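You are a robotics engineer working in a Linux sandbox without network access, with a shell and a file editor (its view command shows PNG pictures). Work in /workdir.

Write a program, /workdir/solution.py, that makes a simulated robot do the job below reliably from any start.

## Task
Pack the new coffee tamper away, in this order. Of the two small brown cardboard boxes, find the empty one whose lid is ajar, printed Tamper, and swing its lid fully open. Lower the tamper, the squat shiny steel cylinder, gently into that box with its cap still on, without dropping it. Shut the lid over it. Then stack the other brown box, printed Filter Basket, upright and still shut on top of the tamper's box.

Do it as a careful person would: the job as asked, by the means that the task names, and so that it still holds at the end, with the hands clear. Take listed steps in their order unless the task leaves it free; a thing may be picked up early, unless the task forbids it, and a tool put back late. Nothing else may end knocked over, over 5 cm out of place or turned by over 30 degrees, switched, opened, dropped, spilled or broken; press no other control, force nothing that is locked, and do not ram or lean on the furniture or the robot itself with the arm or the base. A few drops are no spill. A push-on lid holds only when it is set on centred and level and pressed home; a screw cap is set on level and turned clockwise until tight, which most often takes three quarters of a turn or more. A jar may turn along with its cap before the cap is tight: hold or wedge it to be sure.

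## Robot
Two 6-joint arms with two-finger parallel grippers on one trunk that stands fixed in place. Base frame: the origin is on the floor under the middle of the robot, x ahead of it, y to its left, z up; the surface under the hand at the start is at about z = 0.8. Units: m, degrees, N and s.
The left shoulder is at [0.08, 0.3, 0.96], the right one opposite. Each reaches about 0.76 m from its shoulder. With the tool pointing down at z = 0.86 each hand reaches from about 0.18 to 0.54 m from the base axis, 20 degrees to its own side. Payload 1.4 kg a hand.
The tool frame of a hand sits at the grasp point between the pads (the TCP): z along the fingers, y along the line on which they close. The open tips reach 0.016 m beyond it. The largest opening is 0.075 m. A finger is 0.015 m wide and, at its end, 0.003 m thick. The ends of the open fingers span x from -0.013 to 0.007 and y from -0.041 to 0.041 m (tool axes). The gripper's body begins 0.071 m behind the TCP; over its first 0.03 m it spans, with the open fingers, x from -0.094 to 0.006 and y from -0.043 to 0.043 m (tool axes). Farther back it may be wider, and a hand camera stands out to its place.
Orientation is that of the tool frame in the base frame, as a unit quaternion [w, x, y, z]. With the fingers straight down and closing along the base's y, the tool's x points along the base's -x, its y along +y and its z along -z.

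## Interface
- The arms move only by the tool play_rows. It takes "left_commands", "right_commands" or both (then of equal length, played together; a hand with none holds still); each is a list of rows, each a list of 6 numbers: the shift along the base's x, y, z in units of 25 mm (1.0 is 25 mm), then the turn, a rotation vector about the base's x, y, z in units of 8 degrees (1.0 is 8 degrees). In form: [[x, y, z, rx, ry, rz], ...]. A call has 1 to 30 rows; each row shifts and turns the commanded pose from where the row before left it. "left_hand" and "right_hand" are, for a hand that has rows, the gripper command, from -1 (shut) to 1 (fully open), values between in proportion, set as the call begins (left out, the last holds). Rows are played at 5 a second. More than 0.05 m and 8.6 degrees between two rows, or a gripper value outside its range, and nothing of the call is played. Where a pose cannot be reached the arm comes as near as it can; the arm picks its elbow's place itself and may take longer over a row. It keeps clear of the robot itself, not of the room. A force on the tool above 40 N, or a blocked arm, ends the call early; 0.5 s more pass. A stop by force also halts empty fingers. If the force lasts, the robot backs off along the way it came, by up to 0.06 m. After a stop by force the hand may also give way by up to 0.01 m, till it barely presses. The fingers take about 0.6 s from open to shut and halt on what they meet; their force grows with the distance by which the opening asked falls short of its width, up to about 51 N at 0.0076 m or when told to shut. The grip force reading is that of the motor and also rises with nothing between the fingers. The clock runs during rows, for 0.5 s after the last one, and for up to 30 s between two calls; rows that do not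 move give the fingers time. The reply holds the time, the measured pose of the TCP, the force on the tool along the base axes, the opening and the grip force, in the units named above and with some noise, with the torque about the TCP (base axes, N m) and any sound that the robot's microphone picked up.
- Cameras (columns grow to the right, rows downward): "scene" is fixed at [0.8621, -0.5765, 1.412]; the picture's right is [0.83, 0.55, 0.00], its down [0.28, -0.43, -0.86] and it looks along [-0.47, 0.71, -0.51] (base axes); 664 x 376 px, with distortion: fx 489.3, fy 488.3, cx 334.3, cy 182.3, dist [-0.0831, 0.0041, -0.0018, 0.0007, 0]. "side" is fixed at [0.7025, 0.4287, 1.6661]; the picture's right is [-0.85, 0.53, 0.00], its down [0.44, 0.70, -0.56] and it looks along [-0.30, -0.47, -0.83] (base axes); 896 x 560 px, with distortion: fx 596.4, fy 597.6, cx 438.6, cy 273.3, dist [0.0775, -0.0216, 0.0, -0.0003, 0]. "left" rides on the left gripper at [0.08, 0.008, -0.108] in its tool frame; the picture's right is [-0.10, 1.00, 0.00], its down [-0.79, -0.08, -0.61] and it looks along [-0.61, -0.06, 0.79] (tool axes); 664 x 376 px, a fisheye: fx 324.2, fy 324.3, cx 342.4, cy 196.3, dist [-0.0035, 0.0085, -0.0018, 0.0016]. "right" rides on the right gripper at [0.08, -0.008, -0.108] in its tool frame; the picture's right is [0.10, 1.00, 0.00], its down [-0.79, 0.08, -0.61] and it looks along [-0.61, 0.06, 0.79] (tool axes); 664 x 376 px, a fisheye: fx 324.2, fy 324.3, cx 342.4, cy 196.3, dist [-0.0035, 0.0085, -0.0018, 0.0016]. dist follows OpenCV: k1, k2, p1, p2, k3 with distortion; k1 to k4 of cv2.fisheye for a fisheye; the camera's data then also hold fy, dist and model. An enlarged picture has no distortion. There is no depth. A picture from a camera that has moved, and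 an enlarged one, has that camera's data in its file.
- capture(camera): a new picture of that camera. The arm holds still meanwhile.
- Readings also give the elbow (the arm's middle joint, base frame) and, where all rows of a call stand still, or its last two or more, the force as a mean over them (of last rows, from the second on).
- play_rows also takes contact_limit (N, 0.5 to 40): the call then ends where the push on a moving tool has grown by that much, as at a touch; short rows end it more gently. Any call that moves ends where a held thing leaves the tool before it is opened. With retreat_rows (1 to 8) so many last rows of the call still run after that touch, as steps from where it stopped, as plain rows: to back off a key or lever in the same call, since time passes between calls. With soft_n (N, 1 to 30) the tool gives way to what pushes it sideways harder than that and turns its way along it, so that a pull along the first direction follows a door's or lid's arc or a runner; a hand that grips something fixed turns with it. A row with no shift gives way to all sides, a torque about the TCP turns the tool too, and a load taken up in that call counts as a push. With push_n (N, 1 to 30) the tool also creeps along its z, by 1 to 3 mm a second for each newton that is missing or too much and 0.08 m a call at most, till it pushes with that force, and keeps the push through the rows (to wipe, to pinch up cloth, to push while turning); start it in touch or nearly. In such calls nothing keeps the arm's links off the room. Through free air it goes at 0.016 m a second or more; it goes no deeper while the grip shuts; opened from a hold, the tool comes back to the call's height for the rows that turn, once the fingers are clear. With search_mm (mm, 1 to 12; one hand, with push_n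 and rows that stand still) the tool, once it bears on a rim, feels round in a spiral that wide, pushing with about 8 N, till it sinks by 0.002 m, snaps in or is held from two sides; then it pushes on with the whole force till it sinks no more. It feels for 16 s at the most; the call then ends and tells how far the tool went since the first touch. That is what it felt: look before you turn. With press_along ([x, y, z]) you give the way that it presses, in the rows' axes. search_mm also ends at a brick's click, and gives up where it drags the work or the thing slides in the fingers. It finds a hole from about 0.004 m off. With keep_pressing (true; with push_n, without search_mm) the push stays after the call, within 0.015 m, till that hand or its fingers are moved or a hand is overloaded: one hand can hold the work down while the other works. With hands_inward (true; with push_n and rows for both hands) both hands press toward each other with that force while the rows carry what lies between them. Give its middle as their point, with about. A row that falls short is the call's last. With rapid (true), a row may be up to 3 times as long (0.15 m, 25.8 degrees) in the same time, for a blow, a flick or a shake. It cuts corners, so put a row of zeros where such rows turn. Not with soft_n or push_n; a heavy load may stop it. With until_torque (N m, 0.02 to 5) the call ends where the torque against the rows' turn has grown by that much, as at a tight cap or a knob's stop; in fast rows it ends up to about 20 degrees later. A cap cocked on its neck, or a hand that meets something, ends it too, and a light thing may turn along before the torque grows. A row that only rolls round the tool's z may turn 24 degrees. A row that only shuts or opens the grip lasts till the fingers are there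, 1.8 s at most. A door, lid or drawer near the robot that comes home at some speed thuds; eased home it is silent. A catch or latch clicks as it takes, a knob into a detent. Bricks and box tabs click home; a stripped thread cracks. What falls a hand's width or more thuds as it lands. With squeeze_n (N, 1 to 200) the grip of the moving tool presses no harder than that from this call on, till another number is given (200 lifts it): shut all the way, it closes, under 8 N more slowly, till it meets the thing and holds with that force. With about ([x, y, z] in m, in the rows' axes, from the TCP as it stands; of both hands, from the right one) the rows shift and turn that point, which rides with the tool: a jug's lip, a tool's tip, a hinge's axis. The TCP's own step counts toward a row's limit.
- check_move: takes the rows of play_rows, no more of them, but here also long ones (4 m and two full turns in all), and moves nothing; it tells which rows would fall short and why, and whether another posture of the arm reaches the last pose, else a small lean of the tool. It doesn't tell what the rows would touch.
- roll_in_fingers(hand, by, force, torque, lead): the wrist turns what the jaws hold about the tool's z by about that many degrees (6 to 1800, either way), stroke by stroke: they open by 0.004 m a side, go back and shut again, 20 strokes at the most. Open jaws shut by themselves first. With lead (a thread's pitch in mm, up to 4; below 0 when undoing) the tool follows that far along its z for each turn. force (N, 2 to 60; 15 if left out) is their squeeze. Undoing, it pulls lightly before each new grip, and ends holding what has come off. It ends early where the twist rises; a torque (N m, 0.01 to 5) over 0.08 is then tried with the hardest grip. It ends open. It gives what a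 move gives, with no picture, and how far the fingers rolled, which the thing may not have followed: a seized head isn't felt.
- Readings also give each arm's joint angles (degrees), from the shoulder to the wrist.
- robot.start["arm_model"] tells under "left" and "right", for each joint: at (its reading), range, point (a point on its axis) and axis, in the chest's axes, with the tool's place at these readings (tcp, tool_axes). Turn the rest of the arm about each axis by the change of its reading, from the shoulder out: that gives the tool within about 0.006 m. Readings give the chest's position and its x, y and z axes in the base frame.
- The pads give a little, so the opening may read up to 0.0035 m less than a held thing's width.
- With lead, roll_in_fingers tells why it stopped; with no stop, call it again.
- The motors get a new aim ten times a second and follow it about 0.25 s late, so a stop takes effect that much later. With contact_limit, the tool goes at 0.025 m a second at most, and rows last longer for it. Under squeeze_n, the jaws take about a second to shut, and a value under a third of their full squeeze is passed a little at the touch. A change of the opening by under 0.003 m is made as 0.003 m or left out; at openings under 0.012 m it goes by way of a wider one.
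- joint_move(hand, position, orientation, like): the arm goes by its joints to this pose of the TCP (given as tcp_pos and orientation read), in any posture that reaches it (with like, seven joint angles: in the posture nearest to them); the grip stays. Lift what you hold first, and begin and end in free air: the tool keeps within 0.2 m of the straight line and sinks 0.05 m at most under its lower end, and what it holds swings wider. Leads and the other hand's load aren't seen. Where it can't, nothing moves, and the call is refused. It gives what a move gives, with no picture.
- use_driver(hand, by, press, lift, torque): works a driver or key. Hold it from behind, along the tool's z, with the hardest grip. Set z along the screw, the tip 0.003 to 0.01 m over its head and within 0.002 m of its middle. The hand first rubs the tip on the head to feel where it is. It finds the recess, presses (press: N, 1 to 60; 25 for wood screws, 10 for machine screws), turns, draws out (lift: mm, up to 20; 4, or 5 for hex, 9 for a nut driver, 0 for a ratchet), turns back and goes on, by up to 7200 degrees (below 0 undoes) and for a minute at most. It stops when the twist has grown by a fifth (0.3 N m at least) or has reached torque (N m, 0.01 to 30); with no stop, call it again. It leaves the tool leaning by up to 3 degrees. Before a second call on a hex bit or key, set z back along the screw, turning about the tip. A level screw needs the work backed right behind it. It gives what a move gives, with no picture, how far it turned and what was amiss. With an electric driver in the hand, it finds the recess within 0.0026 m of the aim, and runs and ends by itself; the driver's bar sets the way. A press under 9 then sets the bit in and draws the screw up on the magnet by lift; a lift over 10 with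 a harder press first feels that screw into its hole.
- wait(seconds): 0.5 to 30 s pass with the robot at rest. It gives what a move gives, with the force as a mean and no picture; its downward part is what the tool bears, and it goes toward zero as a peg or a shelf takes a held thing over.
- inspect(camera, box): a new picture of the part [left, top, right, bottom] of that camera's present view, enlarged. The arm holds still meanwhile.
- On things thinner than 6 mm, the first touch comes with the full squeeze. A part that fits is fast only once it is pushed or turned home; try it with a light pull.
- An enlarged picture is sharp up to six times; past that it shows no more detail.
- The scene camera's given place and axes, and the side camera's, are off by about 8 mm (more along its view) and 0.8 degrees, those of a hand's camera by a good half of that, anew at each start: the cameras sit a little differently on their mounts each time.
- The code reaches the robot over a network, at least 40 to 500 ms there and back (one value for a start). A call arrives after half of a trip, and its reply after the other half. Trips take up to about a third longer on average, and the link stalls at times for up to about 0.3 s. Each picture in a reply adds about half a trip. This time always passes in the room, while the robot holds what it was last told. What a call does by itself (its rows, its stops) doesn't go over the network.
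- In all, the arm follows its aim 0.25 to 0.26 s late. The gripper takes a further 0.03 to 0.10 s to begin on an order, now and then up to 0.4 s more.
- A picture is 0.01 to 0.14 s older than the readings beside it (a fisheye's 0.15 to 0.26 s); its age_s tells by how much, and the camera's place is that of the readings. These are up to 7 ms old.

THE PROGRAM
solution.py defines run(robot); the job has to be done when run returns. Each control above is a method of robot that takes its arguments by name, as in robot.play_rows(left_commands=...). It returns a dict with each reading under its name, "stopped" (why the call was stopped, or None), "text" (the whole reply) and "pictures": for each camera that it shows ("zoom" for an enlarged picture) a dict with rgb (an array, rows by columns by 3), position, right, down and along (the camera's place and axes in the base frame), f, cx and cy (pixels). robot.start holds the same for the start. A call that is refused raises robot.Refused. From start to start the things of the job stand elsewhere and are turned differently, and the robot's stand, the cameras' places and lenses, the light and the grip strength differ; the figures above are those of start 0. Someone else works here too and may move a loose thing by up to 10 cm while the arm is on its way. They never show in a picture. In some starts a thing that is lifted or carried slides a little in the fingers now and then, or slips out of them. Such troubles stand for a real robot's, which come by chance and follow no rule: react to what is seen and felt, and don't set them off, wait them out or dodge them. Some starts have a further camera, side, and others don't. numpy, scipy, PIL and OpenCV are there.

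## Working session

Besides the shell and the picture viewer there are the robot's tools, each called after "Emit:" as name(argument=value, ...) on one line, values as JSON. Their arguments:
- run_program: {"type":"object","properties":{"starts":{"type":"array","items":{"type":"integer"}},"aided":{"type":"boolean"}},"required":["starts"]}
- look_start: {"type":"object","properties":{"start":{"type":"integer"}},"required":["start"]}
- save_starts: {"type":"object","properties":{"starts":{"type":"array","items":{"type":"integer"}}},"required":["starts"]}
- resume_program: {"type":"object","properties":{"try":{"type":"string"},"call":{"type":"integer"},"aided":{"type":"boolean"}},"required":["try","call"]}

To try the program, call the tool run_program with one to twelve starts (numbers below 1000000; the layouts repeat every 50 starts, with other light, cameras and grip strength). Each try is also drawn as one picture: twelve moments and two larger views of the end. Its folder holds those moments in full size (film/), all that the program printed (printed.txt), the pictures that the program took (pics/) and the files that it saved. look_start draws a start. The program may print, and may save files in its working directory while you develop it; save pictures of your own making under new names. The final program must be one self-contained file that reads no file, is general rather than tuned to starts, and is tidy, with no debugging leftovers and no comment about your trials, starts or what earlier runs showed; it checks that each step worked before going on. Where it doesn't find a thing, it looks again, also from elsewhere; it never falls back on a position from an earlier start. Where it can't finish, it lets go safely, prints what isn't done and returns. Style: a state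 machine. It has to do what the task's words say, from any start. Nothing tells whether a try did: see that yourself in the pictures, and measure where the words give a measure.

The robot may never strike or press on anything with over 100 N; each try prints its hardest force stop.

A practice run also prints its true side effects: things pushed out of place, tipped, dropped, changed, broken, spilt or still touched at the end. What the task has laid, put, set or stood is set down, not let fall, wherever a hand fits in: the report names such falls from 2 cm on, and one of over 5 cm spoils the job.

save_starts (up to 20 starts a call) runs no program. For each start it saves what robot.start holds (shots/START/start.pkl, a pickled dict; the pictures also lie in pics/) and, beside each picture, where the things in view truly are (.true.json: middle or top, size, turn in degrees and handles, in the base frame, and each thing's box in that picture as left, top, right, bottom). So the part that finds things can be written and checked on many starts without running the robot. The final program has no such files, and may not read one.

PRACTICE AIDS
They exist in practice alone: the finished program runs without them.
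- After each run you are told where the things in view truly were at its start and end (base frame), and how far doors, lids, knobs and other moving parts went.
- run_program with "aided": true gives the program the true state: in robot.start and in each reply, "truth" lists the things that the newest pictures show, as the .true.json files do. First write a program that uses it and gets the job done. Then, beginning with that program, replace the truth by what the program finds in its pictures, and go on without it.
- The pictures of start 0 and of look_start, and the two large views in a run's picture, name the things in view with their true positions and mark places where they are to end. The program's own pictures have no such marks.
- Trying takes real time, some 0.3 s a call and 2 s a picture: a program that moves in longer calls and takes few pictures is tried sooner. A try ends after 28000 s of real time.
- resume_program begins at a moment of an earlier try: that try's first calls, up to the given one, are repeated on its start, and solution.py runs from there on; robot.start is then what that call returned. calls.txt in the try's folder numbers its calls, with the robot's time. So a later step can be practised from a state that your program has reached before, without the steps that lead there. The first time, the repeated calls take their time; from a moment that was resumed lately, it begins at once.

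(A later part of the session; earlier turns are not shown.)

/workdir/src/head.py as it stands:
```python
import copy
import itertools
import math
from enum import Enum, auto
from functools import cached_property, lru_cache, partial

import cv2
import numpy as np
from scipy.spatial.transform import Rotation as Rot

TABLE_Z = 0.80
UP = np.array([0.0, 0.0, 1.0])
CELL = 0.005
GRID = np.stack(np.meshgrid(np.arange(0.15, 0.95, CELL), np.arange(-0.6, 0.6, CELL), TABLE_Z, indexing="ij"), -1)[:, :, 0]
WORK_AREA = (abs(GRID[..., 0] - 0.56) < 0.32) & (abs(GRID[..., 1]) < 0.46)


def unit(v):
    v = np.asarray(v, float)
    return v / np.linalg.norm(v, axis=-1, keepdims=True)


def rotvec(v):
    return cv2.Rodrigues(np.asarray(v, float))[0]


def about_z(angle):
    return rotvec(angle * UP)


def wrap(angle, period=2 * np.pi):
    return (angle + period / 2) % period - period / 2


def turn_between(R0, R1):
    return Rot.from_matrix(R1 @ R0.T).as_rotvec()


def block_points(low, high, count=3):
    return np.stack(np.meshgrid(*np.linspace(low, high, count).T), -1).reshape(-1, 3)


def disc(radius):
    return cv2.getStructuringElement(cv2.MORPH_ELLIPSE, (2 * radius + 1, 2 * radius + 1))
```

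```bash
cd /workdir && ls && wc src/*.py && cat mk.sh
```

```text
blk.py
blk2.py
col.py
col2.py
det.py
devlib.py
e1.py
e2.py
e3.py
e4.py
e5.py
e6.py
e7.py
ed.py
fitlib.py
fric.py
fric2.py
fric3.py
mk.sh
mont.py
off.py
old
p1.py
p2.py
p3.py
p4.py
p5.py
pics
runs
sag.py
shots
show.py
solution.py
src
st.py
start0
t_b.py
t_cl.py
t_clut.py
t_d.py
t_desc.py
t_false.py
t_far.py
t_j.py
t_like.py
t_obj.py
t_off.py
t_open.py
t_plan.py
t_r.py
t_rand.py
t_rel.py
t_rel2.py
t_rel3.py
t_rel4.py
t_rel5.py
t_rim.py
t_ring.py
t_s2.py
t_sl.py
t_srch.py
t_st.py
t_st2.py
t_touch.py
t_vis.py
t_x.py
tab.py
v
  341  2134 17470 src/arm.py
   89   753  5702 src/dev.py
   45   137  1094 src/head.py
  564  2659 25246 src/job.py
  393  2610 21186 src/plan.py
  534  3660 26462 src/vision.py
 1966 11953 97160 total
cat src/head.py src/vision.py src/arm.py src/plan.py src/job.py > solution.py
[ "$1" = final ] || cat src/dev.py >> solution.py
python3 -c "import ast;ast.parse(open('solution.py').read())"
```

```bash
cd /workdir && cat src/job.py
```

```text
# ---------------------------------------------------------------- the job

class State(Enum):
    PREPARE = auto()
    SURVEY = auto()
    OPEN_LID = auto()
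    PICK = auto()
    NUDGE = auto()
    SET_ASIDE = auto()
    LOWER_IN = auto()
    SHUT_LID = auto()
    STACK = auto()
    CHECK = auto()
    RECOVER = auto()
    GIVE_UP = auto()
    DONE = auto()


SURE = 0.54                     # the least merit of a fit that is believed anywhere
WIDE, CLOSE = slack(0.018, 0.011, 3, 6, 6), slack(0.005, 0.004, 1.5, 2, 3)
OVERHEAD, FELT = slack(0.006, 0.007, 1.5, 2, 2), slack(0.005, 0.0015, 1.5, 3, 2)
IN_HAND = slack(0.004, 0.005, 4, 2, 0)
MOST_SETBACKS, MOST_STATES = 4, 80


class Job:
    """A state machine: each state's method does one step, checks it, and returns the next state."""

    def __init__(self, robot):
        self.robot = robot
        readings = dict(robot.start)
        self.arms = [Arm(robot, side, readings) for side in ("left", "right")]
        self.cameras = [name for name in ("side", "scene") if name in robot.start["pictures"]]
        self.box = Thing("tamper box", Box(0.066, 0.068, 0.068))
        self.tamper = Thing("tamper", Tamper(), width=0.049, force=60, weight=5.5,
                            holds=((0.032, 0.003, 0.0), (0.054, -0.003, 0.3)), leeway=0.002, cruise=0.03)
        self.basket = Thing("basket box", Box(0.068, 0.068, 0.064, shut=True), width=0.068, force=14, weight=0.5,
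                            holds=((0.034, 0.002, 0.0), (0.046, 0.002, 0.3), (0.046, -0.016, 1.0), (0.05, -0.021, 4.0)))
        self.table = Table([self.box, self.tamper, self.basket])
        self.lid = LID_AJAR
        self.packed = self.lost = False
        self.move = self.grip = None
        self.setbacks = 0

    def run(self):
        state = State.PREPARE
        for count in itertools.count():
            if state is State.DONE:
                return
            if count > MOST_STATES or self.setbacks > MOST_SETBACKS:
                state = State.GIVE_UP
            try:
                state = getattr(self, state.name.lower())()
            except (Setback, self.robot.Refused) as trouble:
                print(f"{state.name}: {trouble}")
                self.setbacks += 1
                state = State.DONE if state is State.GIVE_UP else State.RECOVER

    @property
    def cargo(self):
        return self.basket if self.packed else self.tamper

    @property
    def wanted(self):
        """The things that are neither packed away nor in the hand."""
        return [thing for thing in self.table.things
                if not (self.packed and thing is self.tamper or self.grip and thing is self.cargo)]

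    def missing(self, kind=object):
        return [thing for thing in self.wanted if not thing.pose and isinstance(thing.model, kind)]

    @property
    def stacked(self):
        return bool(self.box.pose and self.basket.pose) and self.off_seat(self.basket) < 0.015

    def next_step(self):
        if not self.packed:
            return State.PICK if self.box.pose.lid > LID_OPEN else State.OPEN_LID
        if self.stacked:
            return State.CHECK
        return State.PICK if self.box.pose.lid < LID_SHUT else State.SHUT_LID

    def seat(self, thing):
        """Where a thing belongs, in the frame of the tamper's box."""
        return self.box.model.seat(thing is self.tamper)

    def off_seat(self, thing):
        return np.linalg.norm(self.box.pose.local(thing.pose.p) - self.seat(thing))

    # ---- states

    def prepare(self):
        for arm in self.arms:
            arm.line(raised(arm.pose, 0.085), opening=MAX_OPENING, hold=3)
            arm.calibrate()
            self.park(arm)
        return State.SURVEY

    def survey(self):
        """Finds the things with the fixed cameras and, where those don't show them, with the hands' cameras."""
        before = {thing: thing.pose for thing in self.table.things}
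        for thing in self.wanted:
            thing.pose = None
        views = []
        for view, enlarge in self.overviews():
            views.append(view)
            self.find(view, enlarge, before)
        if not self.grip:
            self.table.forget()
        for view in views:
            self.table.carve(view, 0.45 if view.fisheye else 2.0)
        missing = self.missing()
        self.lost = bool(missing)
        for thing in missing:
            thing.pose = before[thing]
        if missing and self.grip:
            return self.replan(direct=False)
        if missing:
            raise Setback("can't find the " + " or the ".join(thing.name for thing in missing))
        return self.replan() if self.grip else self.next_step()

    def open_lid(self):
        self.swing_lid(True)
        if self.box.pose.lid < LID_OPEN:
            raise Setback("the lid is not fully open")
        return self.next_step()

    def shut_lid(self):
        self.swing_lid(False)
        if self.box.pose.lid > LID_SHUT:
            raise Setback("the lid is not shut")
        return self.next_step()

    def pick(self):
        thing = self.cargo
        move = self.close_in(thing, self.plan_move)
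        if not move and thing is self.basket:
            return State.NUDGE
        if not move:
            raise Setback("no arm can get at the tamper")
        self.move = move
        move.arm.set_fingers(0, thing.force)
        if not self.fingers_hold():
            raise Setback(f"the fingers missed the {thing.name}")
        self.watch(move.arm, thing, CLOSE)
        self.note_grip()
        return self.delivery()

    def nudge(self):
        """Turns the basket box where it stands so far off that the fingers can only take it face on."""
        thing = self.basket
        nudge = self.close_in(thing, lambda: plan_nudge(self.table, self.arms, thing))
        if not nudge:
            raise Setback("no arm can get at the basket box")
        arm, start = nudge.arm, nudge.arm.pose
        arm.line(thing.pose.tool(nudge.end), 0.015)
        arm.line(start, 0.04)
        arm.line(drawn_back(start, FAR))
        thing.pose = thing.pose.moved(np.r_[0, 0, 0, nudge.turn * UP, 0])
        self.watch(arm, thing, slack(0.015, 0.005, 2, 12, 0))
        return State.PICK

    def set_aside(self):
        """Stands the thing on a free place of the table, to be taken anew from there."""
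        arm, place = self.move.arm, self.move.place
        self.travel(arm, self.over(place, 0.03))
        self.check_grip()
        self.set_down(self.over(place, 0.0), 0.018)
        self.let_go(MAX_OPENING)
        arm.line(drawn_back(arm.pose, FAR))
        self.watch(arm, self.cargo, WIDE)
        return self.next_step()

    def lower_in(self):
        arm, tamper, box = self.move.arm, self.tamper, self.box
        rim = box.model.height
        self.bring_over(rim + 0.02)
        self.enter_box()
        self.set_down(self.over(box.pose, self.seat(tamper)[2]), 0.007)
        self.let_go(tamper.width + RELEASE)
        self.slip_out()
        arm.line(drawn_back(arm.pose, NEAR), opening=MAX_OPENING)
        view = arm.look()
        tamper.pose = None
        self.watch(arm, box, CLOSE, view)
        self.find_seated(view, tamper)
        if not self.packed:
            raise Setback("the tamper doesn't show in its box")
        return self.next_step()

    def stack(self):
        arm, top = self.move.arm, self.seat(self.basket)[2]
        self.bring_over(top + 0.022)
        self.check_grip()
        arm.reach(self.over(self.box.pose, top + 0.012), 0.03, np.eye(3) / [0.002, 0.002, 0.003])
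        self.set_down(self.over(self.box.pose, top), 0.007)
        self.let_go(MAX_OPENING)
        arm.line(drawn_back(arm.pose, NEAR), 0.03)
        arm.line(drawn_back(arm.pose, NEAR))
        self.watch(arm, self.basket, CLOSE)
        if not self.stacked:
            raise Setback("the basket box doesn't stand on the other")
        return State.CHECK

    def check(self):
        """With the hands clear, looks whether the stack still stands."""
        for arm in self.arms:
            self.park(arm)
        verdicts = []
        for camera in self.cameras:
            view = self.enlarged(camera, self.overview(camera), self.basket.pose.p - 0.02 * UP)
            verdicts.append(self.table.sight(view, self.basket, self.basket.pose.upright(), WIDE))
            if verdicts[-1].merit > self.basket.model.trust:
                break
        else:
            if any(pose.seen > 0.7 for pose in verdicts):
                raise Setback("the stack doesn't show any more")
        print("The tamper is packed, its box is shut, and the basket box stands on it.")
        return State.DONE

    def recover(self):
        """Draws back, keeping hold of what is still held, so that the table can be surveyed again."""
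        if self.grip and self.fingers_hold():
            arm = self.move.arm
            height = max(TABLE_Z + 0.12 - self.carried().p[2], 0.005)
            arm.play([arm.pose] * 4 + straight(arm.pose, raised(arm.pose, height), 0.05), load=self.cargo.weight)
            self.travel(arm, arm.aside())
            self.check_grip(keep=False)
            return State.SURVEY
        self.grip = None
        for arm in self.arms:
            if not arm.resting:
                arm.relax(load=0.0)
                arm.set_fingers(MAX_OPENING if arm.opening > 0.02 else 0.0, 5)
                arm.line(drawn_back(arm.pose, 0.05), 0.05)
                self.park(arm)
        return State.SURVEY

    def give_up(self):
        steps = ["open the tamper's box", "lower the tamper into it", "shut its lid", "stack the basket box on it"]
        done = 2 + (self.lid < LID_SHUT) if self.packed else int(self.lid > LID_OPEN)
        print("Not done: " + "; ".join(steps[done:]) + ".")
        if self.grip and self.fingers_hold():
            self.replan(direct=False)
            self.set_aside()
        self.grip = None
        self.recover()
        return State.DONE

    # ---- finding things

    def overview(self, camera):
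        return self.masked(self.robot.capture(camera=camera)["pictures"][camera])

    def masked(self, pic):
        view = View(pic)
        for arm in self.arms:
            arm.mask(view)
        return view

    def enlarged(self, camera, view, place):
        half = 0.12 * view.scale(place) * np.array([view.w / view.h, 1])
        size = np.array([view.w, view.h])
        corner = np.clip(view.pixels(place + 0.05 * UP) - half, 0, size - 2 * half)
        box = np.r_[corner, corner + 2 * half].astype(int).tolist()
        return self.masked(self.robot.inspect(camera=camera, box=box)["pictures"]["zoom"])

    def overviews(self):
        """Views of the table, each with a means to enlarge a place, till all that is wanted has been found."""
        for camera in self.cameras:
            view = self.overview(camera)
            yield view, partial(self.enlarged, camera, view)
        for arm in self.arms:
            for distance, tilt in ((0.28, 18), (0.38, 35), (0.48, 45)):
                if self.grip or not self.missing():
                    break
                self.travel(arm, arm.lookout(-0.45, distance, 1.01, tilt))
                view = arm.look()
                yield view, lambda place: view
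            if not self.grip:
                self.park(arm)

    def find(self, view, enlarge, before):
        """Looks closer for the things that have no pose: at their last ones, which before holds, then elsewhere."""
        def free(place):
            return all(np.linalg.norm((thing.pose.p - place)[:2]) > 0.05 for thing in self.table.things if thing.pose)

        for thing in self.missing():
            if before[thing] and free(before[thing].p):
                place = np.r_[before[thing].p[:2], TABLE_Z]
                pose = recognise(enlarge(place), thing.model, place, [before[thing].yaw], self.lids(thing, True))
                if pose.merit > SURE + 0.1 and free(pose.p):
                    self.believe(thing, pose)
        for kind in (Box, Tamper):
            things, found = self.missing(kind), []
            for place in filter(free, things[0].model.candidates(view) if things else []):
                found += self.identify(enlarge(place), place, things, before)
                if all(any(rank > 0.72 and thing is other for rank, _, other in found) for thing in things):
                    break
            for _, pose, thing in sorted(found, key=lambda entry: -entry[0]):
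                if not thing.pose and free(pose.p):
                    self.believe(thing, pose)
            if kind is Box and self.box.pose and self.cargo in self.missing() and self.move:
                self.find_seated(enlarge(self.box.pose.p + self.seat(self.cargo)), self.cargo)

    def lids(self, thing, unsure):
        """The angles at which a thing's lid is looked for."""
        if thing is not self.box:
            return [0.0]
        return [self.lid, *np.radians(range(150, -1, -25))] if unsure else [self.lid]

    def identify(self, view, place, things, before):
        """Rank, pose and thing for what may stand at a place. Two shut boxes are told apart by their last places."""
        found = []
        for thing in things:
            pose = recognise(view, thing.model, place, thing.model.yaws, self.lids(thing, self.lost))
            if pose.merit > SURE and (thing is not self.box or self.packed or pose.lid > LID_RAISED):
                way = np.linalg.norm((pose.p - before[thing].p)[:2]) if before[thing] else 0.0
                found.append((pose.rank - max(way - 0.1, 0), pose, thing))
        return sorted(found, key=lambda entry: -entry[0])[:1]

    def find_seated(self, view, thing):
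        """Looks for the thing where it belongs: in the box or on it."""
        box = self.box.pose
        pose = self.table.sight(view, thing, Pose(box.at(self.seat(thing)), box.R), slack(0.003, 0.004, 2, 2, 0))
        if pose.merit > thing.model.trust:
            thing.pose = pose
            if thing is self.tamper and self.off_seat(thing) < 0.009:
                self.packed, thing.pose = True, None

    def believe(self, thing, pose):
        thing.pose = pose
        if thing is self.box:
            self.lid = pose.lid

    def watch(self, arm, thing, sigma, view=None):
        """Takes a thing's pose from the hand's camera and returns how far it is from the last one."""
        view, prior = view or arm.look(), thing.pose.upright()
        pose = self.table.sight(view, thing, prior if sigma is WIDE else thing.pose, sigma)
        if pose.merit < thing.model.trust:
            raise Setback(f"the {thing.name} isn't where it was last seen")
        self.believe(thing, pose)
        self.table.carve(view, 0.35)
        return np.linalg.norm((pose.upright().p - prior.p)[:2]) + 0.05 * abs(wrap(pose.yaw - prior.yaw))

    # ---- moving the hands

    def park(self, arm):
        if not arm.resting:
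            arm.play(self.table.route(arm, arm.rest))

    def travel(self, arm, pose):
        for other in self.arms:
            if other is not arm:
                self.park(other)
        if np.linalg.norm(pose[0] - arm.pose[0]) < 0.03 and np.linalg.norm(turn_between(arm.pose[1], pose[1])) < 0.2:
            path = straight(arm.pose, pose, 0.08)
        else:
            path = self.table.route(arm, pose, self.grip and (self.cargo, self.grip.at(self.cargo.model.hull())))
        load = self.cargo.weight if self.grip else 0.0
        arm.play([arm.pose] * (5 if load > arm.load else 0) + path, load=load)

    def look_closer(self, thing):
        """Takes a thing's pose anew from the nearer hand."""
        arm = min(self.arms, key=lambda arm: arm.distance_to(thing.pose.p))
        distance = np.clip(arm.distance_to(thing.pose.p) - 0.1, 0.25, 0.56)
        heading = arm.heading_to(thing.pose.p) * arm.outward
        self.travel(arm, arm.lookout(heading, distance, 0.96, np.interp(distance, [0.25, 0.56], [10, 50])))
        self.watch(arm, thing, WIDE)

    def plan_move(self):
        """The best move for the cargo; none if it is awkward and turning the basket box would help."""
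        move = MovePlanner(self.table, self.arms, self.cargo, self.box).plan()
        awkward = move and self.packed and move.cost > 12
        return None if awkward and plan_nudge(self.table, self.arms, self.basket) else move

    def close_in(self, thing, planner):
        """Plans a grasp or push and brings the hand to its beginning, looking again on the way. Returns the plan."""
        for _ in range(4):
            plan = planner() or self.look_closer(thing) or planner()
            if not plan:
                return None
            arm = plan.arm
            self.travel(arm, drawn_back(thing.pose.upright().tool(plan.entry(thing.pose.lid)), FAR))
            if abs(arm.opening - plan.opening) > 0.003:
                arm.set_fingers(plan.opening, 5)
            if self.watch(arm, thing, WIDE) < 0.012:
                break
        first = thing.pose
        for stage, within in ((partial(plan.hover, thing.model), [0.004, 0.001, 0.004]), (plan.entry, thing.leeway)):
            for _ in range(3):
                pose = thing.pose.tool(stage(thing.pose.lid))
                tolerance = pose[1] / within
                arm.reach(pose, 0.04, tolerance)
                thing.pose = first
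                if self.watch(arm, thing, CLOSE) > 0.015:
                    raise Setback(f"the {thing.name} has moved")
                if np.linalg.norm((thing.pose.tool(stage(thing.pose.lid))[0] - arm.pose[0]) @ tolerance) < 1.4:
                    break
        return plan

    def swing_lid(self, opens):
        box = self.box
        stroke = self.close_in(box, lambda: plan_stroke(self.table, self.arms, box, opens))
        if not stroke:
            raise Setback("no arm can get at the lid")
        arm, lids = stroke.arm, stroke.angles(box.pose.lid)
        for part in np.array_split(lids, 1 + len(lids) // 8):
            corners = [arm.pose] + [box.pose.tool(stroke.at(lid)) for lid in part]
            speed = 0.025 if opens or part[-1] > 0.2 else 0.01
            arm.play([pose for a, b in zip(corners, corners[1:]) for pose in straight(a, b, speed)], hold=0)
            self.lid = box.pose.lid = part[-1]
        if not opens:
            arm.touch_down(0.028)
            arm.relax()
        self.lid = box.pose.lid = np.radians(150 if opens else 0)
        clear = box.pose.tool(stroke.exit())
        arm.line(clear, 0.03)
        arm.line(drawn_back(clear, 0.05))
        self.watch(arm, box, slack(0.008, 0.004, 3, 5, 12))

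    # ---- carrying

    def fingers_hold(self):
        return -0.006 < self.move.arm.opening - self.cargo.width < 0.012

    def note_grip(self):
        (p, R), pose = self.move.arm.pose, self.cargo.pose
        self.grip = Pose((pose.p - p) @ R, R.T @ pose.R)

    def carried(self):
        p, R = self.move.arm.pose
        return Pose(p + R @ self.grip.p, R @ self.grip.R)

    def over(self, place, height):
        """The tool pose at which the held thing is this high over a place, turned as planned."""
        R = about_z(self.move.turn) @ self.grip.R.T
        return place.tool((height * UP - R @ self.grip.p, R))

    def check_grip(self, keep=True):
        """Sees how the thing sits in the fingers now, and returns the view."""
        thing, view = self.cargo, self.move.arm.look()
        if not self.fingers_hold():
            raise Setback(f"the {thing.name} has slipped out of the fingers")
        for sigma in (IN_HAND, 3 * IN_HAND):
            thing.pose = fit(view, thing.model, self.carried(), sigma)
            if thing.pose.merit > thing.model.trust:
                self.note_grip()
                return view
        thing.pose = self.carried()
        if keep:
            raise Setback(f"can't make out how the {thing.name} sits in the fingers")

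    def replan(self, direct=True):
        move = MovePlanner(self.table, self.arms, self.cargo, self.box).plan(self.move, direct)
        if move is None:
            raise Setback(f"no place to take the {self.cargo.name} to")
        self.move = move
        return self.delivery()

    def delivery(self):
        return State.SET_ASIDE if self.move.place else State.STACK if self.packed else State.LOWER_IN

    def vantage(self, height):
        """A tool pose beside the box and near it, dipped if need be, from which the box shows past the held thing."""
        arm, held = self.move.arm, self.grip.at(self.cargo.model.hull())
        p, R = self.over(self.box.pose.upright(), height)
        across, wanted = unit(R[:, 1] * [1, 1, 0]), min(0.65 + 0.1 * self.setbacks, 0.9)

        def option(side, back, dip):
            shift = side * across - back * np.cross(across, UP) + 0.03 * dip * UP
            pose = p + shift, rotvec(dip * across) @ R
            points = np.vstack([arm.shape(pose, MAX_OPENING)[0], Pose(*pose).at(held)])
            unseen = max(wanted - arm.would_show(self.box, raised(pose, 0.012), held), 0)
            cost = (2 * unseen + 3 * np.linalg.norm(shift) + 0.4 * dip + 0.5 * np.linalg.norm(pose[0] - arm.pose[0])
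                    + 0.02 / max(arm.kin.inverse(*pose)[1], 0.01)
                    + 50 * max(0.02 - self.table.gaps(points, 0.0, [self.cargo]), 0))
            return cost, pose

        options = itertools.product((-0.11, -0.08, 0.08, 0.11), (0, 0.02, 0.045, 0.075), (0, 0.2, 0.4))
        return min(itertools.starmap(option, options), key=lambda entry: entry[0])[1]

    def bring_over(self, height):
        """Looks at the box from beside it, then brings the held thing over it, this high above its foot."""
        arm, box = self.move.arm, self.box
        for _ in range(3):
            level = box.pose.upright().p[2]
            self.travel(arm, self.vantage(height + 0.005))
            moved = self.watch(arm, box, WIDE, self.check_grip())
            if moved > 0.05 or arm.kin.inverse(*self.over(box.pose, height))[1] < 0:
                raise Setback("the box has moved")
            if moved < 0.02 and abs(box.pose.upright().p[2] - level - 0.005) < 0.016:
                break
        arm.line(self.over(box.pose, height), 0.06)

    def centre(self, aim, sigma):
        """Brings the tamper to just over the box's rim, looking and correcting. Returns the last view."""
        arm, rim = self.move.arm, self.box.model.height
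        for height in rim + np.array([0.013, 0.007, 0.007, 0.007, 0.007]):
            arm.reach(aim(height), 0.03, np.eye(3) / [0.0008, 0.0008, 0.003])
            view = self.check_grip()
            self.watch(arm, self.box, sigma, view)
            if height < rim + 0.01 and np.linalg.norm((aim(height)[0] - arm.pose[0])[:2]) < 0.0012:
                break
        return view

    def enter_box(self):
        """Lowers the tamper most of the way into the box. If it meets the rim it is lifted again, and the next try
        goes by the height at which that was felt, and shies away from the side to which the box has dragged it."""
        arm, box, rim = self.move.arm, self.box, self.box.model.height
        sigma, shy = OVERHEAD, np.zeros(3)

        def aim(height):
            p, R = self.over(box.pose, height)
            return p + shy, R

        for _ in range(4):
            view = self.centre(aim, sigma)
            for depth in (0.0, 0.006, 0.013, 0.022, 0.04):
                arm.line(aim(rim - depth), 0.015)
                drag = np.linalg.norm(arm.lag[:2])
                if arm.lag[2] < -0.0075 or drag > 0.005:
                    break
            else:
                return
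            ray, rise = box.pose.at(rim * UP) - view.p, arm.pose[0][2] - aim(rim)[0][2]
            shy = 0.0015 * unit(arm.lag * [1, 1, 0]) * (drag > 0.004)
            arm.relax()
            arm.line(aim(rim + 0.018 + max(rise, 0)), 0.03)
            if rise > -0.008:
                box.pose.p, sigma = box.pose.p + ray * rise / ray[2], FELT
        raise Setback("the tamper keeps meeting the rim")

    def set_down(self, pose, doubt):
        """Lowers the tool to within doubt of the pose, then on till the held thing stands."""
        self.move.arm.line(raised(pose, doubt), 0.025)
        if not self.move.arm.touch_down(2 * doubt + 0.008):
            raise Setback(f"nothing bears the {self.cargo.name}")

    def slip_out(self):
        """Lifts the barely opened fingers out of the box; if it comes along, tries again with them less open."""
        arm, box, down = self.move.arm, self.box, self.move.arm.pose
        for opening in (self.tamper.width + 0.0005, self.tamper.width - 0.0005, None):
            arm.line(raised(down, 0.022), 0.03)
            halfway = Pose(box.pose.p + 0.008 * UP, box.pose.R, box.pose.lid)
            if fit(arm.look(), box.model, halfway, slack(0.003, 0.009, 2, 2, 2)).p[2] - box.pose.p[2] < 0.011:
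                return
            arm.line(down, 0.02)
            if opening is None:
                raise Setback("the fingers stick in the box")
            arm.set_fingers(0, 5)
            arm.set_fingers(opening, 2)

    def let_go(self, opening):
        arm = self.move.arm
        arm.relax(load=0.0)
        self.cargo.pose, self.grip = self.carried(), None
        arm.set_fingers(opening)


def run(robot):
    Job(robot).run()
```

```bash
cd /workdir && cat src/plan.py
```

```text
# ---------------------------------------------------------------- what stands on the table

CRUISE = 0.125      # how high above the table a hand travels: clear also of what the cameras can't make out


class Thing:
    """A thing of the job: its model, how it is held and carried, and where it was last seen."""

    def __init__(self, name, model, width=0.0, force=0.0, weight=0.0, holds=(), leeway=0.004, cruise=CRUISE):
        self.name, self.model, self.leeway, self.cruise, self.pose = name, model, leeway, cruise, None
        self.width, self.force, self.weight, self.holds = width, force, weight, holds


class Table:
    """The things of the job, and how high everything else on the table may be."""

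    SPACE = GRID + np.arange(0, 0.111, 0.01)[:, None, None, None] * UP

    def __init__(self, things):
        self.things = things
        self.forget()

    def forget(self):
        self.empty, self.taken = np.zeros((2,) + self.SPACE.shape[:3], bool)
        self.clutter = np.zeros(GRID.shape[:2])

    def carve(self, view, within=2.0):
        """Space is empty where a camera sees bare table through it; what stays taken may be filled."""
        bare = cv2.morphologyEx(view.bare.astype(np.uint8), cv2.MORPH_CLOSE, disc(1))
        bare, shown = view.sample(cv2.erode(bare, disc(2)) > 0, self.SPACE)
        shown &= np.linalg.norm(GRID - view.p, axis=-1) < within
        self.empty |= shown & bare
        known = [thing for thing in self.things if thing.pose]
        for thing in known:
            view = view.without([thing.pose.at(thing.model.hull(thing.pose.lid))], round(0.02 * view.scale(thing.pose.p)))
        self.taken |= shown & ~bare & view.sample(view.bare, self.SPACE)[1]
        self.clutter = 0.01 * np.cumprod(self.taken & ~self.empty, 0).sum(0)
        for thing in known:
            self.clutter[np.linalg.norm((GRID - thing.pose.p)[..., :2], axis=-1) < 0.055] = 0
        front_edge = np.argmax(self.empty[0].sum(1) > 2 * (self.clutter > 0).sum(1) + 10)
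        self.clutter[:front_edge + 4] = 0

    def sight(self, view, thing, prior, sigma):
        """Fits a thing in a view, leaving out what other things hide of it."""
        def depth(points):
            return np.linalg.norm(points.mean(0) - view.p)
        screens = [other.pose.at(points) for other in self.things if other.pose and other is not thing
                   for points in other.model.screens(other.pose.lid)]
        middle = prior.at([[0, 0, thing.model.height / 2]])
        return fit(view.without([s for s in screens if depth(s) < depth(middle) - 0.005]), thing.model, prior, sigma)

    def gaps(self, points, room, skip=()):
        """The least spare room of the points (..., n, 3) to the table top and the things on it."""
        flat = points.reshape(-1, 3)
        distances = [thing.model.distance(thing.pose.local(flat), thing.pose.lid) for thing in self.things
                     if thing.pose and thing not in skip]
        return (np.min(distances + [flat[:, 2] - TABLE_Z], 0).reshape(points.shape[:-1]) - room).min(-1)

    @staticmethod
    def crowding(heights, points, room):
        """How deep the points (..., n, 3) reach under these heights over GRID."""
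        cell = ((points - GRID[0, 0])[..., :2] / CELL).round().astype(int)
        i, j = (np.clip(cell[..., k], 0, heights.shape[k] - 1) for k in (0, 1))
        return np.maximum(heights[i, j] - (points[..., 2] - room - TABLE_Z), 0).max(-1)

    def free_places(self):
        """Places of bare table with room around them, and the radius of that room."""
        free = self.empty[0].astype(np.uint8)
        for thing in self.things:
            if thing.pose:
                cells = (thing.pose.at(thing.model.hull(thing.pose.lid)) - GRID[0, 0])[:, [1, 0]] / CELL
                cv2.fillConvexPoly(free, cv2.convexHull(cells.round().astype(np.int32)), 0)
        room = cv2.distanceTransform(np.pad(free, 1), cv2.DIST_L2, 5)[1:-1, 1:-1] * CELL
        coarse = np.s_[::8, ::8]
        wanted = (room[coarse] > 0.055) & WORK_AREA[coarse]
        return GRID[coarse][wanted], room[coarse][wanted]

    def cost(self, arm, poses, opening, near):
        """How awkward these tool poses are; infinite if one is out of reach or collides.
        near pairs the things that the hand may come close to with their poses, or with None if it may touch them."""
        solved = [arm.kin.inverse(*pose) for pose in poses]
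        reach = min(room for _, room in solved)
        if reach < 0.02:
            return np.inf
        shapes = [arm.shape(pose, opening) for pose in poses]
        points, room = np.array([points for points, _ in shapes]), shapes[0][1]
        for thing, pose in near:
            if pose and (thing.model.distance(pose.local(points.reshape(-1, 3)), pose.lid) < np.tile(room, len(poses))).any():
                return np.inf
        gap = self.gaps(points, room, [thing for thing, _ in near]).min()
        if gap < 0:
            return np.inf
        swing, roll = abs(solved[0][0] - arm.kin.rest)[4:]
        return ((0.1 / reach) ** 2 + (max(0.025 - gap, 0) / 0.012) ** 2 + 0.3 * swing ** 2 + 0.1 * roll ** 2
                + self.crowding(self.clutter, points, room).max() / 0.02)

    def route(self, arm, goal, load=None):
        """Poses to the goal that pass over what stands between; load is (thing, points in the tool's frame)."""
        speed = 0.1 if load else 0.15
        path = arm.swing(goal, speed)
        lifts, needed = np.arange(0, 0.2, 0.01), []
        widened = cv2.dilate(self.clutter, disc(7))
        cruise = load[0].cruise if load else CRUISE
        for p, R in path:
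            away = min(np.linalg.norm((p - end[0])[:2]) for end in (path[0], goal))
            heights = (widened if away > 0.04 else self.clutter) + 0.025
            points, room = arm.shape((p, R), MAX_OPENING)
            if load:
                points, room = np.vstack([points, p + load[1] @ R.T]), np.r_[room, np.zeros(len(load[1]))]
            points = points + lifts[:, None, None] * UP
            clear = (self.gaps(points, room, load[:1] if load else ()) > 0.026) & (self.crowding(heights, points, room) == 0)
            clear &= points[..., 2].min(-1) > TABLE_Z + min(cruise, 2.5 * (away - 0.02))
            needed.append(lifts[np.argmax(clear) if clear[-1] else -1])
        along = np.arange(len(path)) * 0.2 * speed
        lifts = (np.array(needed) - 0.7 * np.maximum(abs(along - along[:, None]) - 0.03, 0)).max(1)
        path = [raised(pose, lift) for pose, lift in zip(path, lifts)]
        return straight(arm.pose, path[0], 0.6 * speed) + path[1:] + straight(path[-1], goal, 0.6 * speed)


# ---------------------------------------------------------------- planning a move of a thing

FAR, NEAR = 0.088, 0.035       # how far the hand stands back for its first and its second look
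RELEASE = 0.0025               # how far the fingers open inside the box
TILTS = np.radians(np.r_[-18:40:6, 40:62:3, 63:73:2])


def grasp(heading, tilt, hold):
    """The tool's pose in a thing's frame; hold is the fingertips' (height, shift along the heading)."""
    R = pointing(heading, tilt)
    ahead = hold[1] + 0.009 * math.sin(tilt)
    tip = np.array([ahead * math.cos(heading), ahead * math.sin(heading), hold[0] + 0.0066 * abs(math.sin(tilt))])
    return tip - R @ TIP, R


class Move:
    """A way to hold a thing (arm, tilt, hold) and the heading of the grasp; then how far the thing is to be turned
    against its seat, which is a free place on the table, or None for the tamper's box."""

    def __init__(self, cost, way, heading, turn, place):
        self.cost, self.way, self.heading, self.turn, self.place = cost, way, heading, turn, place
        self.arm, self.opening = way[0], MAX_OPENING

    def entry(self, lid):
        return grasp(self.heading, *self.way[1:])

    def hover(self, model, lid):
        """Just above the thing: from here a finger that misses lands on its top and doesn't push it away."""
        return raised(self.entry(lid), model.height + 0.007 - self.way[2][0])


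class MovePlanner:
    """Finds how to bring a thing into or onto the box, if need be by way of a free place nearer by."""

    def __init__(self, table, arms, thing, box):
        self.table, self.arms, self.thing, self.box = table, arms, thing, box
        self.into = isinstance(thing.model, Tamper)
        self.ways = [(arm, tilt, hold) for arm in arms for tilt in TILTS for hold in thing.holds]

    def best_heading(self, way, pose, headings, lift, opening, near=()):
        """The least cost and its heading; headings maps each to a cost of its own."""
        arm, tilt, hold = way
        results = []
        for heading, extra in headings.items():
            tool = pose.tool(grasp(heading, tilt, hold))
            poses = [tool, raised(tool, lift), drawn_back(tool, FAR)]
            results.append((extra + self.table.cost(arm, poses, opening, [(self.thing, pose), *near]), heading))
        return min(results, default=(np.inf, 0.0))

    def on_table(self, way, pose):
        if self.into:
            headings = way[0].heading_to(pose.p) - pose.yaw + np.radians([0, -12, 12, -24, 24])
        else:
            headings = np.radians([0, 90, 180, 270])
        return self.best_heading(way, pose, dict.fromkeys(headings, way[2][2]), 0.035, MAX_OPENING)

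    def at_box(self, way):
        _, tilt, hold = way
        box, model = self.box.pose.standing(), self.box.model
        pose = Pose(box.at(model.seat(self.into)), box.R)
        if not self.into:
            headings = dict.fromkeys(np.radians([0, 90, 180, 270]), 0.0)
            return self.best_heading(way, pose, headings, 0.03, MAX_OPENING, [(self.box, box)])
        if hold[0] < Tamper.shoulder or tilt > np.radians(45):
            return np.inf, 0.0
        room = {heading: self.finger_room(grasp(heading, tilt, hold)) for heading in np.radians(range(0, 360, 45))}
        headings = {heading: (max(0.002 - spare, 0) / 0.0012) ** 2 + ((tilt - 0.25) / 0.35) ** 2
                    for heading, spare in room.items() if spare > 0}
        return self.best_heading(way, pose, headings, 0.08, self.thing.width, [(self.box, box)])

    def finger_room(self, tool):
        """The room between the box's walls and the fingers as they let go of the tamper in it."""
        model, heights = self.box.model, np.arange(0.016, -0.012, -0.001)
        fingers = np.vstack([finger_points(self.thing.width + RELEASE, side, heights) for side in (1, -1)])
        x, y, z = (model.seat(True) + tool[0] + fingers @ tool[1].T).T
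        return np.minimum(model.a - abs(x), model.b - abs(y))[z < model.height].min() - model.WALL

    def plan(self, begun=None, direct=True):
        """The best move, or None; begun is a move whose grasp is already made."""
        start = self.thing.pose.standing()
        picks = {begun.way: (0.0, begun.heading)} if begun else {way: self.on_table(way, start) for way in self.ways}
        ends = {way: self.at_box(way) for way in self.ways}
        moves = [self.move(way, picks[way], ends[way], None) for way in picks if direct]
        first, second = (sorted(costs, key=lambda way: costs[way][0])[:4] for costs in (picks, ends))
        if np.isfinite(picks[first[0]][0] + ends[second[0]][0]):
            moves += self.by_way_of_table(first, second, picks, ends)
        return min((move for move in moves if move), key=lambda move: move.cost, default=None)

    @staticmethod
    def move(way, pick, end, place, extra=0.0):
        cost = pick[0] + end[0] + extra + 0.3 * way[0].resting
        if np.isfinite(cost):
            return Move(cost, way, pick[1], end[1] - pick[1], place)

    def by_way_of_table(self, first, second, picks, ends):
        """Moves to a free place from which the thing can be taken anew and brought to the box."""
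        spots, rooms = self.table.free_places()
        detour = np.linalg.norm(spots - self.thing.pose.p, axis=1) + np.linalg.norm(spots - self.box.pose.p, axis=1)
        extra = 1.0 + detour + np.maximum(0.1 - rooms, 0) / 0.04
        stretch = np.maximum(first[0][0].distance_to(spots), second[0][0].distance_to(spots))
        for i in np.argsort(extra + 20 * np.maximum(stretch - 0.48, 0))[:8]:
            for yaw in np.radians([0] if self.into else [0, 30, 60]):
                place = Pose(spots[i], about_z(yaw))
                onward = min(self.on_table(way, place)[0] + ends[way][0] for way in second)
                for way in first:
                    yield self.move(way, picks[way], self.on_table(way, place), place, extra[i] + onward - way[2][2])


# ---------------------------------------------------------------- planning a push that turns a far box

SKEW_LEFT = np.radians(14)      # turning a box further than this pushes it off more than it gains


def skew(arm, pose):
    """How far a box's nearest face is turned away from facing the arm."""
    return wrap(pose.yaw - arm.heading_to(pose.p), np.pi / 2)


class Nudge:
    """Tool poses, in a box's frame, of a push near its nearest corner that turns a face toward the arm."""

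    opening = 0.0

    def __init__(self, arm, thing, tilt):
        heading, off = arm.heading_to(thing.pose.p) - thing.pose.yaw, skew(arm, thing.pose)
        side = np.sign(off)
        self.arm, self.turn = arm, side * SKEW_LEFT - off
        touch = about_z(heading + off) @ [-thing.model.a - 0.004, side * (thing.model.b - 0.009), 0.026]
        way = about_z(heading + off + self.turn / 2 + 0.45 * side)[:, 0]
        R = pointing(heading, tilt)
        self.start, self.end = ((touch + by * way - R @ TIP, R) for by in (-0.008, 0.09 * abs(self.turn)))

    def entry(self, lid):
        return self.start

    def hover(self, model, lid):
        return drawn_back(self.start, NEAR)


def plan_nudge(table, arms, thing):
    """The easiest push for the nearer arm, or None."""
    arm, box = min(arms, key=lambda arm: arm.distance_to(thing.pose.p)), thing.pose.standing()

    def cost(nudge):
        poses = [drawn_back(nudge.start, FAR), nudge.start]
        return max(table.cost(arm, [box.tool(pose) for pose in poses], 0.0, [(thing, box)]),
                   table.cost(arm, [box.tool(nudge.end)], 0.0, [(thing, None)]))

    if abs(skew(arm, box)) < SKEW_LEFT + 0.1:
        return None
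    nudge = min((Nudge(arm, thing, tilt) for tilt in np.radians(range(44, 64, 2))), key=cost)
    return nudge if np.isfinite(cost(nudge)) else None


# ---------------------------------------------------------------- planning a stroke that swings the lid

class Stroke:
    """Tool poses, in the box's frame, at which a finger just touches the lid to open it or to shut it."""

    # The lid's angle (degrees) and how far below its edge the finger is (mm). Under a low lid the finger rises
    # faster than the edge, so that friction helps; later it keeps pace with it, so that the box stays down.
    OPENING = [38, 66, 90, 115, 156], [24, 11, 8, 8, 12]
    SHUTTING = [6, 40, 90, 150], [1, 8, 12, 20]

    def __init__(self, box, arm, R, opening, opens):
        self.box, self.arm, self.R, self.opening, self.opens = box, arm, R, opening, opens
        self.push = np.array([-1.0 if opens else 1.0, 0, 0])
        self.end = np.radians(156 if opens else 6)
        sides = [1, -1] if opening == 0 else [-np.sign(R[:, 1] @ self.push)]
        self.parts = [np.vstack([finger_part(opening, side, part) for side in sides]) @ R.T for part in (0, 1)]
        self.idle = np.vstack([finger_part(opening, -sides[0], part) for part in (0, 1)]) @ R.T
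        points = np.vstack(self.parts)
        self.heights = points[:, 2].min() + np.arange(0, 0.06, 0.0005)
        self.front = self.profile(self.parts)
        self.corner = self.heights[(self.front - 1.5 * self.heights).argmax()]
        fronts = np.interp(self.corner + np.array([0.002, 0.012, 0.022]), self.heights, self.front)
        self.overhang = math.atan2(np.diff(fronts).max(), 0.01)
        foremost = np.interp(points[:, 2], self.heights, self.front) - points @ self.push < 0.002
        touching = points[foremost & (points[:, 2] < self.corner + 0.012), 1]
        self.middle = (touching.min() + touching.max()) / 2

    def profile(self, parts):
        """How far these convex sets of points reach toward the lid at each of the heights."""
        fronts = [np.full(len(self.heights), -1.0)]
        for points in filter(len, parts):
            outline = cv2.convexHull(np.float32([points @ self.push, points[:, 2]]).T.copy())[:, 0]
            outline = np.roll(outline, -outline[:, 1].argmin(), 0)
            front, heights = outline[:outline[:, 1].argmax() + 1].T
            fronts.append(np.interp(self.heights + 1e-6, heights, front, left=-1.0, right=-1.0))
        return np.max(fronts, 0)

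    @cached_property
    def inner_front(self):
        """The front of only as much of the finger as is well within the lid's width."""
        return self.profile([part[abs(part[:, 1] - self.middle) < self.box.b - 0.008] for part in self.parts])

    def level(self, lid):
        fold, edge = self.box.lid_edges(lid)
        depth = np.interp(np.degrees(lid), *(self.OPENING if self.opens else self.SHUTTING)) / 1000
        if self.opens:
            return max(edge[2] - depth - self.corner, self.box.height + 0.006 - self.heights[0])
        return fold[2] - depth - np.interp(np.degrees(lid), [30, 80], [self.heights[0], self.corner])

    def advance(self, lid, front):
        """How far along the push the tool is where this front meets the lid."""
        fold, edge = self.box.lid_edges(lid)
        section = np.vstack([np.linspace(self.box.hinge, fold, 128), np.linspace(fold, edge, 20)])
        return min((section @ self.push - np.interp(section[:, 2] - self.level(lid), self.heights, front, left=-1.0)).min(), 0.2)

    def at(self, lid, back=0.0):
        return self.push * (self.advance(lid, self.front) - back) + [0, -self.middle, self.level(lid)], self.R

    def slant(self):
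        """How unfit the finger's front is to push the lid: it may lean over it, or hang too low behind its corner."""
        return ((max(self.overhang + 0.17, 0) / (0.15 if self.opens else 0.3)) ** 2 + (max(-0.4 - self.overhang, 0) / 0.25) ** 2
                + (max(self.corner - self.heights[0] - 0.005, 0) / (0.002 if self.opens else 0.008)) ** 2)

    def risk(self, lid, pose):
        """How likely the finger is to pass by the lid's side, or the other one to meet the box."""
        slack = self.advance(lid, self.inner_front) - self.advance(lid, self.front)
        gap = self.box.distance(pose[0] + self.idle, lid).min() if self.opening else np.inf
        return (slack / 0.002) ** 2 + (max(0.011 - gap, 0) / 0.003) ** 2

    def angles(self, lid):
        begin = lid - 0.1 * self.opens
        return np.linspace(begin, self.end, 2 + int(abs(self.end - begin) / 0.06))

    def entry(self, lid):
        pose = self.at(max(self.angles(lid)[0], 0.1), 0.006 * min(lid, 1.0))
        return pose if self.opens else raised(pose, 0.006 * max(math.cos(lid), 0))

    def exit(self):
        return self.at(self.end, 0.008) if self.opens else raised(self.at(self.end), 0.007)

    def hover(self, model, lid):
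        return drawn_back(self.entry(lid), NEAR)


def plan_stroke(table, arms, thing, opens):
    """The stroke that pushes the lid most squarely and leaves the arm the most room."""
    box, options = thing.pose.standing(), []
    for arm in arms:
        for lean, tilt, cant, turn in itertools.product(np.radians([0, -20, 20, -35, 35, -50, 50, -65, 65]),
                                                        np.radians(range(-10, 79, 8)),
                                                        (0, 0.25, 0.5) if opens else (0, -0.25), (0, 1, 2, 3)):
            heading = arm.heading_to(box.p) - box.yaw + lean
            R = about_z(heading) @ rotvec([0, -tilt, 0]) @ about_z(turn * np.pi / 2 - heading) @ pointing(0, 0)
            R = rotvec([0, cant, 0]) @ R
            if arm.kin.inverse(box.at([0, 0, 0.1]), box.R @ R)[1] < -0.3:
                continue
            for opening in (0.0, MAX_OPENING)[:1 + turn % 2]:
                stroke = Stroke(thing.model, arm, R, opening, opens)
                cost = stroke.slant() + (tilt / 1.1) ** 2 + abs(cant) + 0.3 * (abs(lean) + (turn % 2 == 0) + arm.resting)
                options.append((cost, len(options), stroke))
    best, least = None, np.inf
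    for cost, _, stroke in sorted(options):
        if cost > least:
            break
        moments = [(lid, [stroke.at(lid)]) for lid in np.linspace(box.lid, stroke.end, 7)]
        moments += [(lid, [drawn_back(pose, by) for by in (0, 0.02, FAR)])
                    for lid, pose in ((box.lid, stroke.entry(box.lid)), (stroke.end, stroke.exit()))]
        worst = 0.0
        for lid, poses in moments:
            near = [(thing, Pose(box.p, box.R, lid))]
            awkward = table.cost(stroke.arm, [box.tool(pose) for pose in poses], stroke.opening, near)
            worst = max(worst, awkward + stroke.risk(lid, poses[0]))
            if cost + worst >= least:
                break
        else:
            best, least = stroke, cost + worst
            best.cost = least
    return best
```

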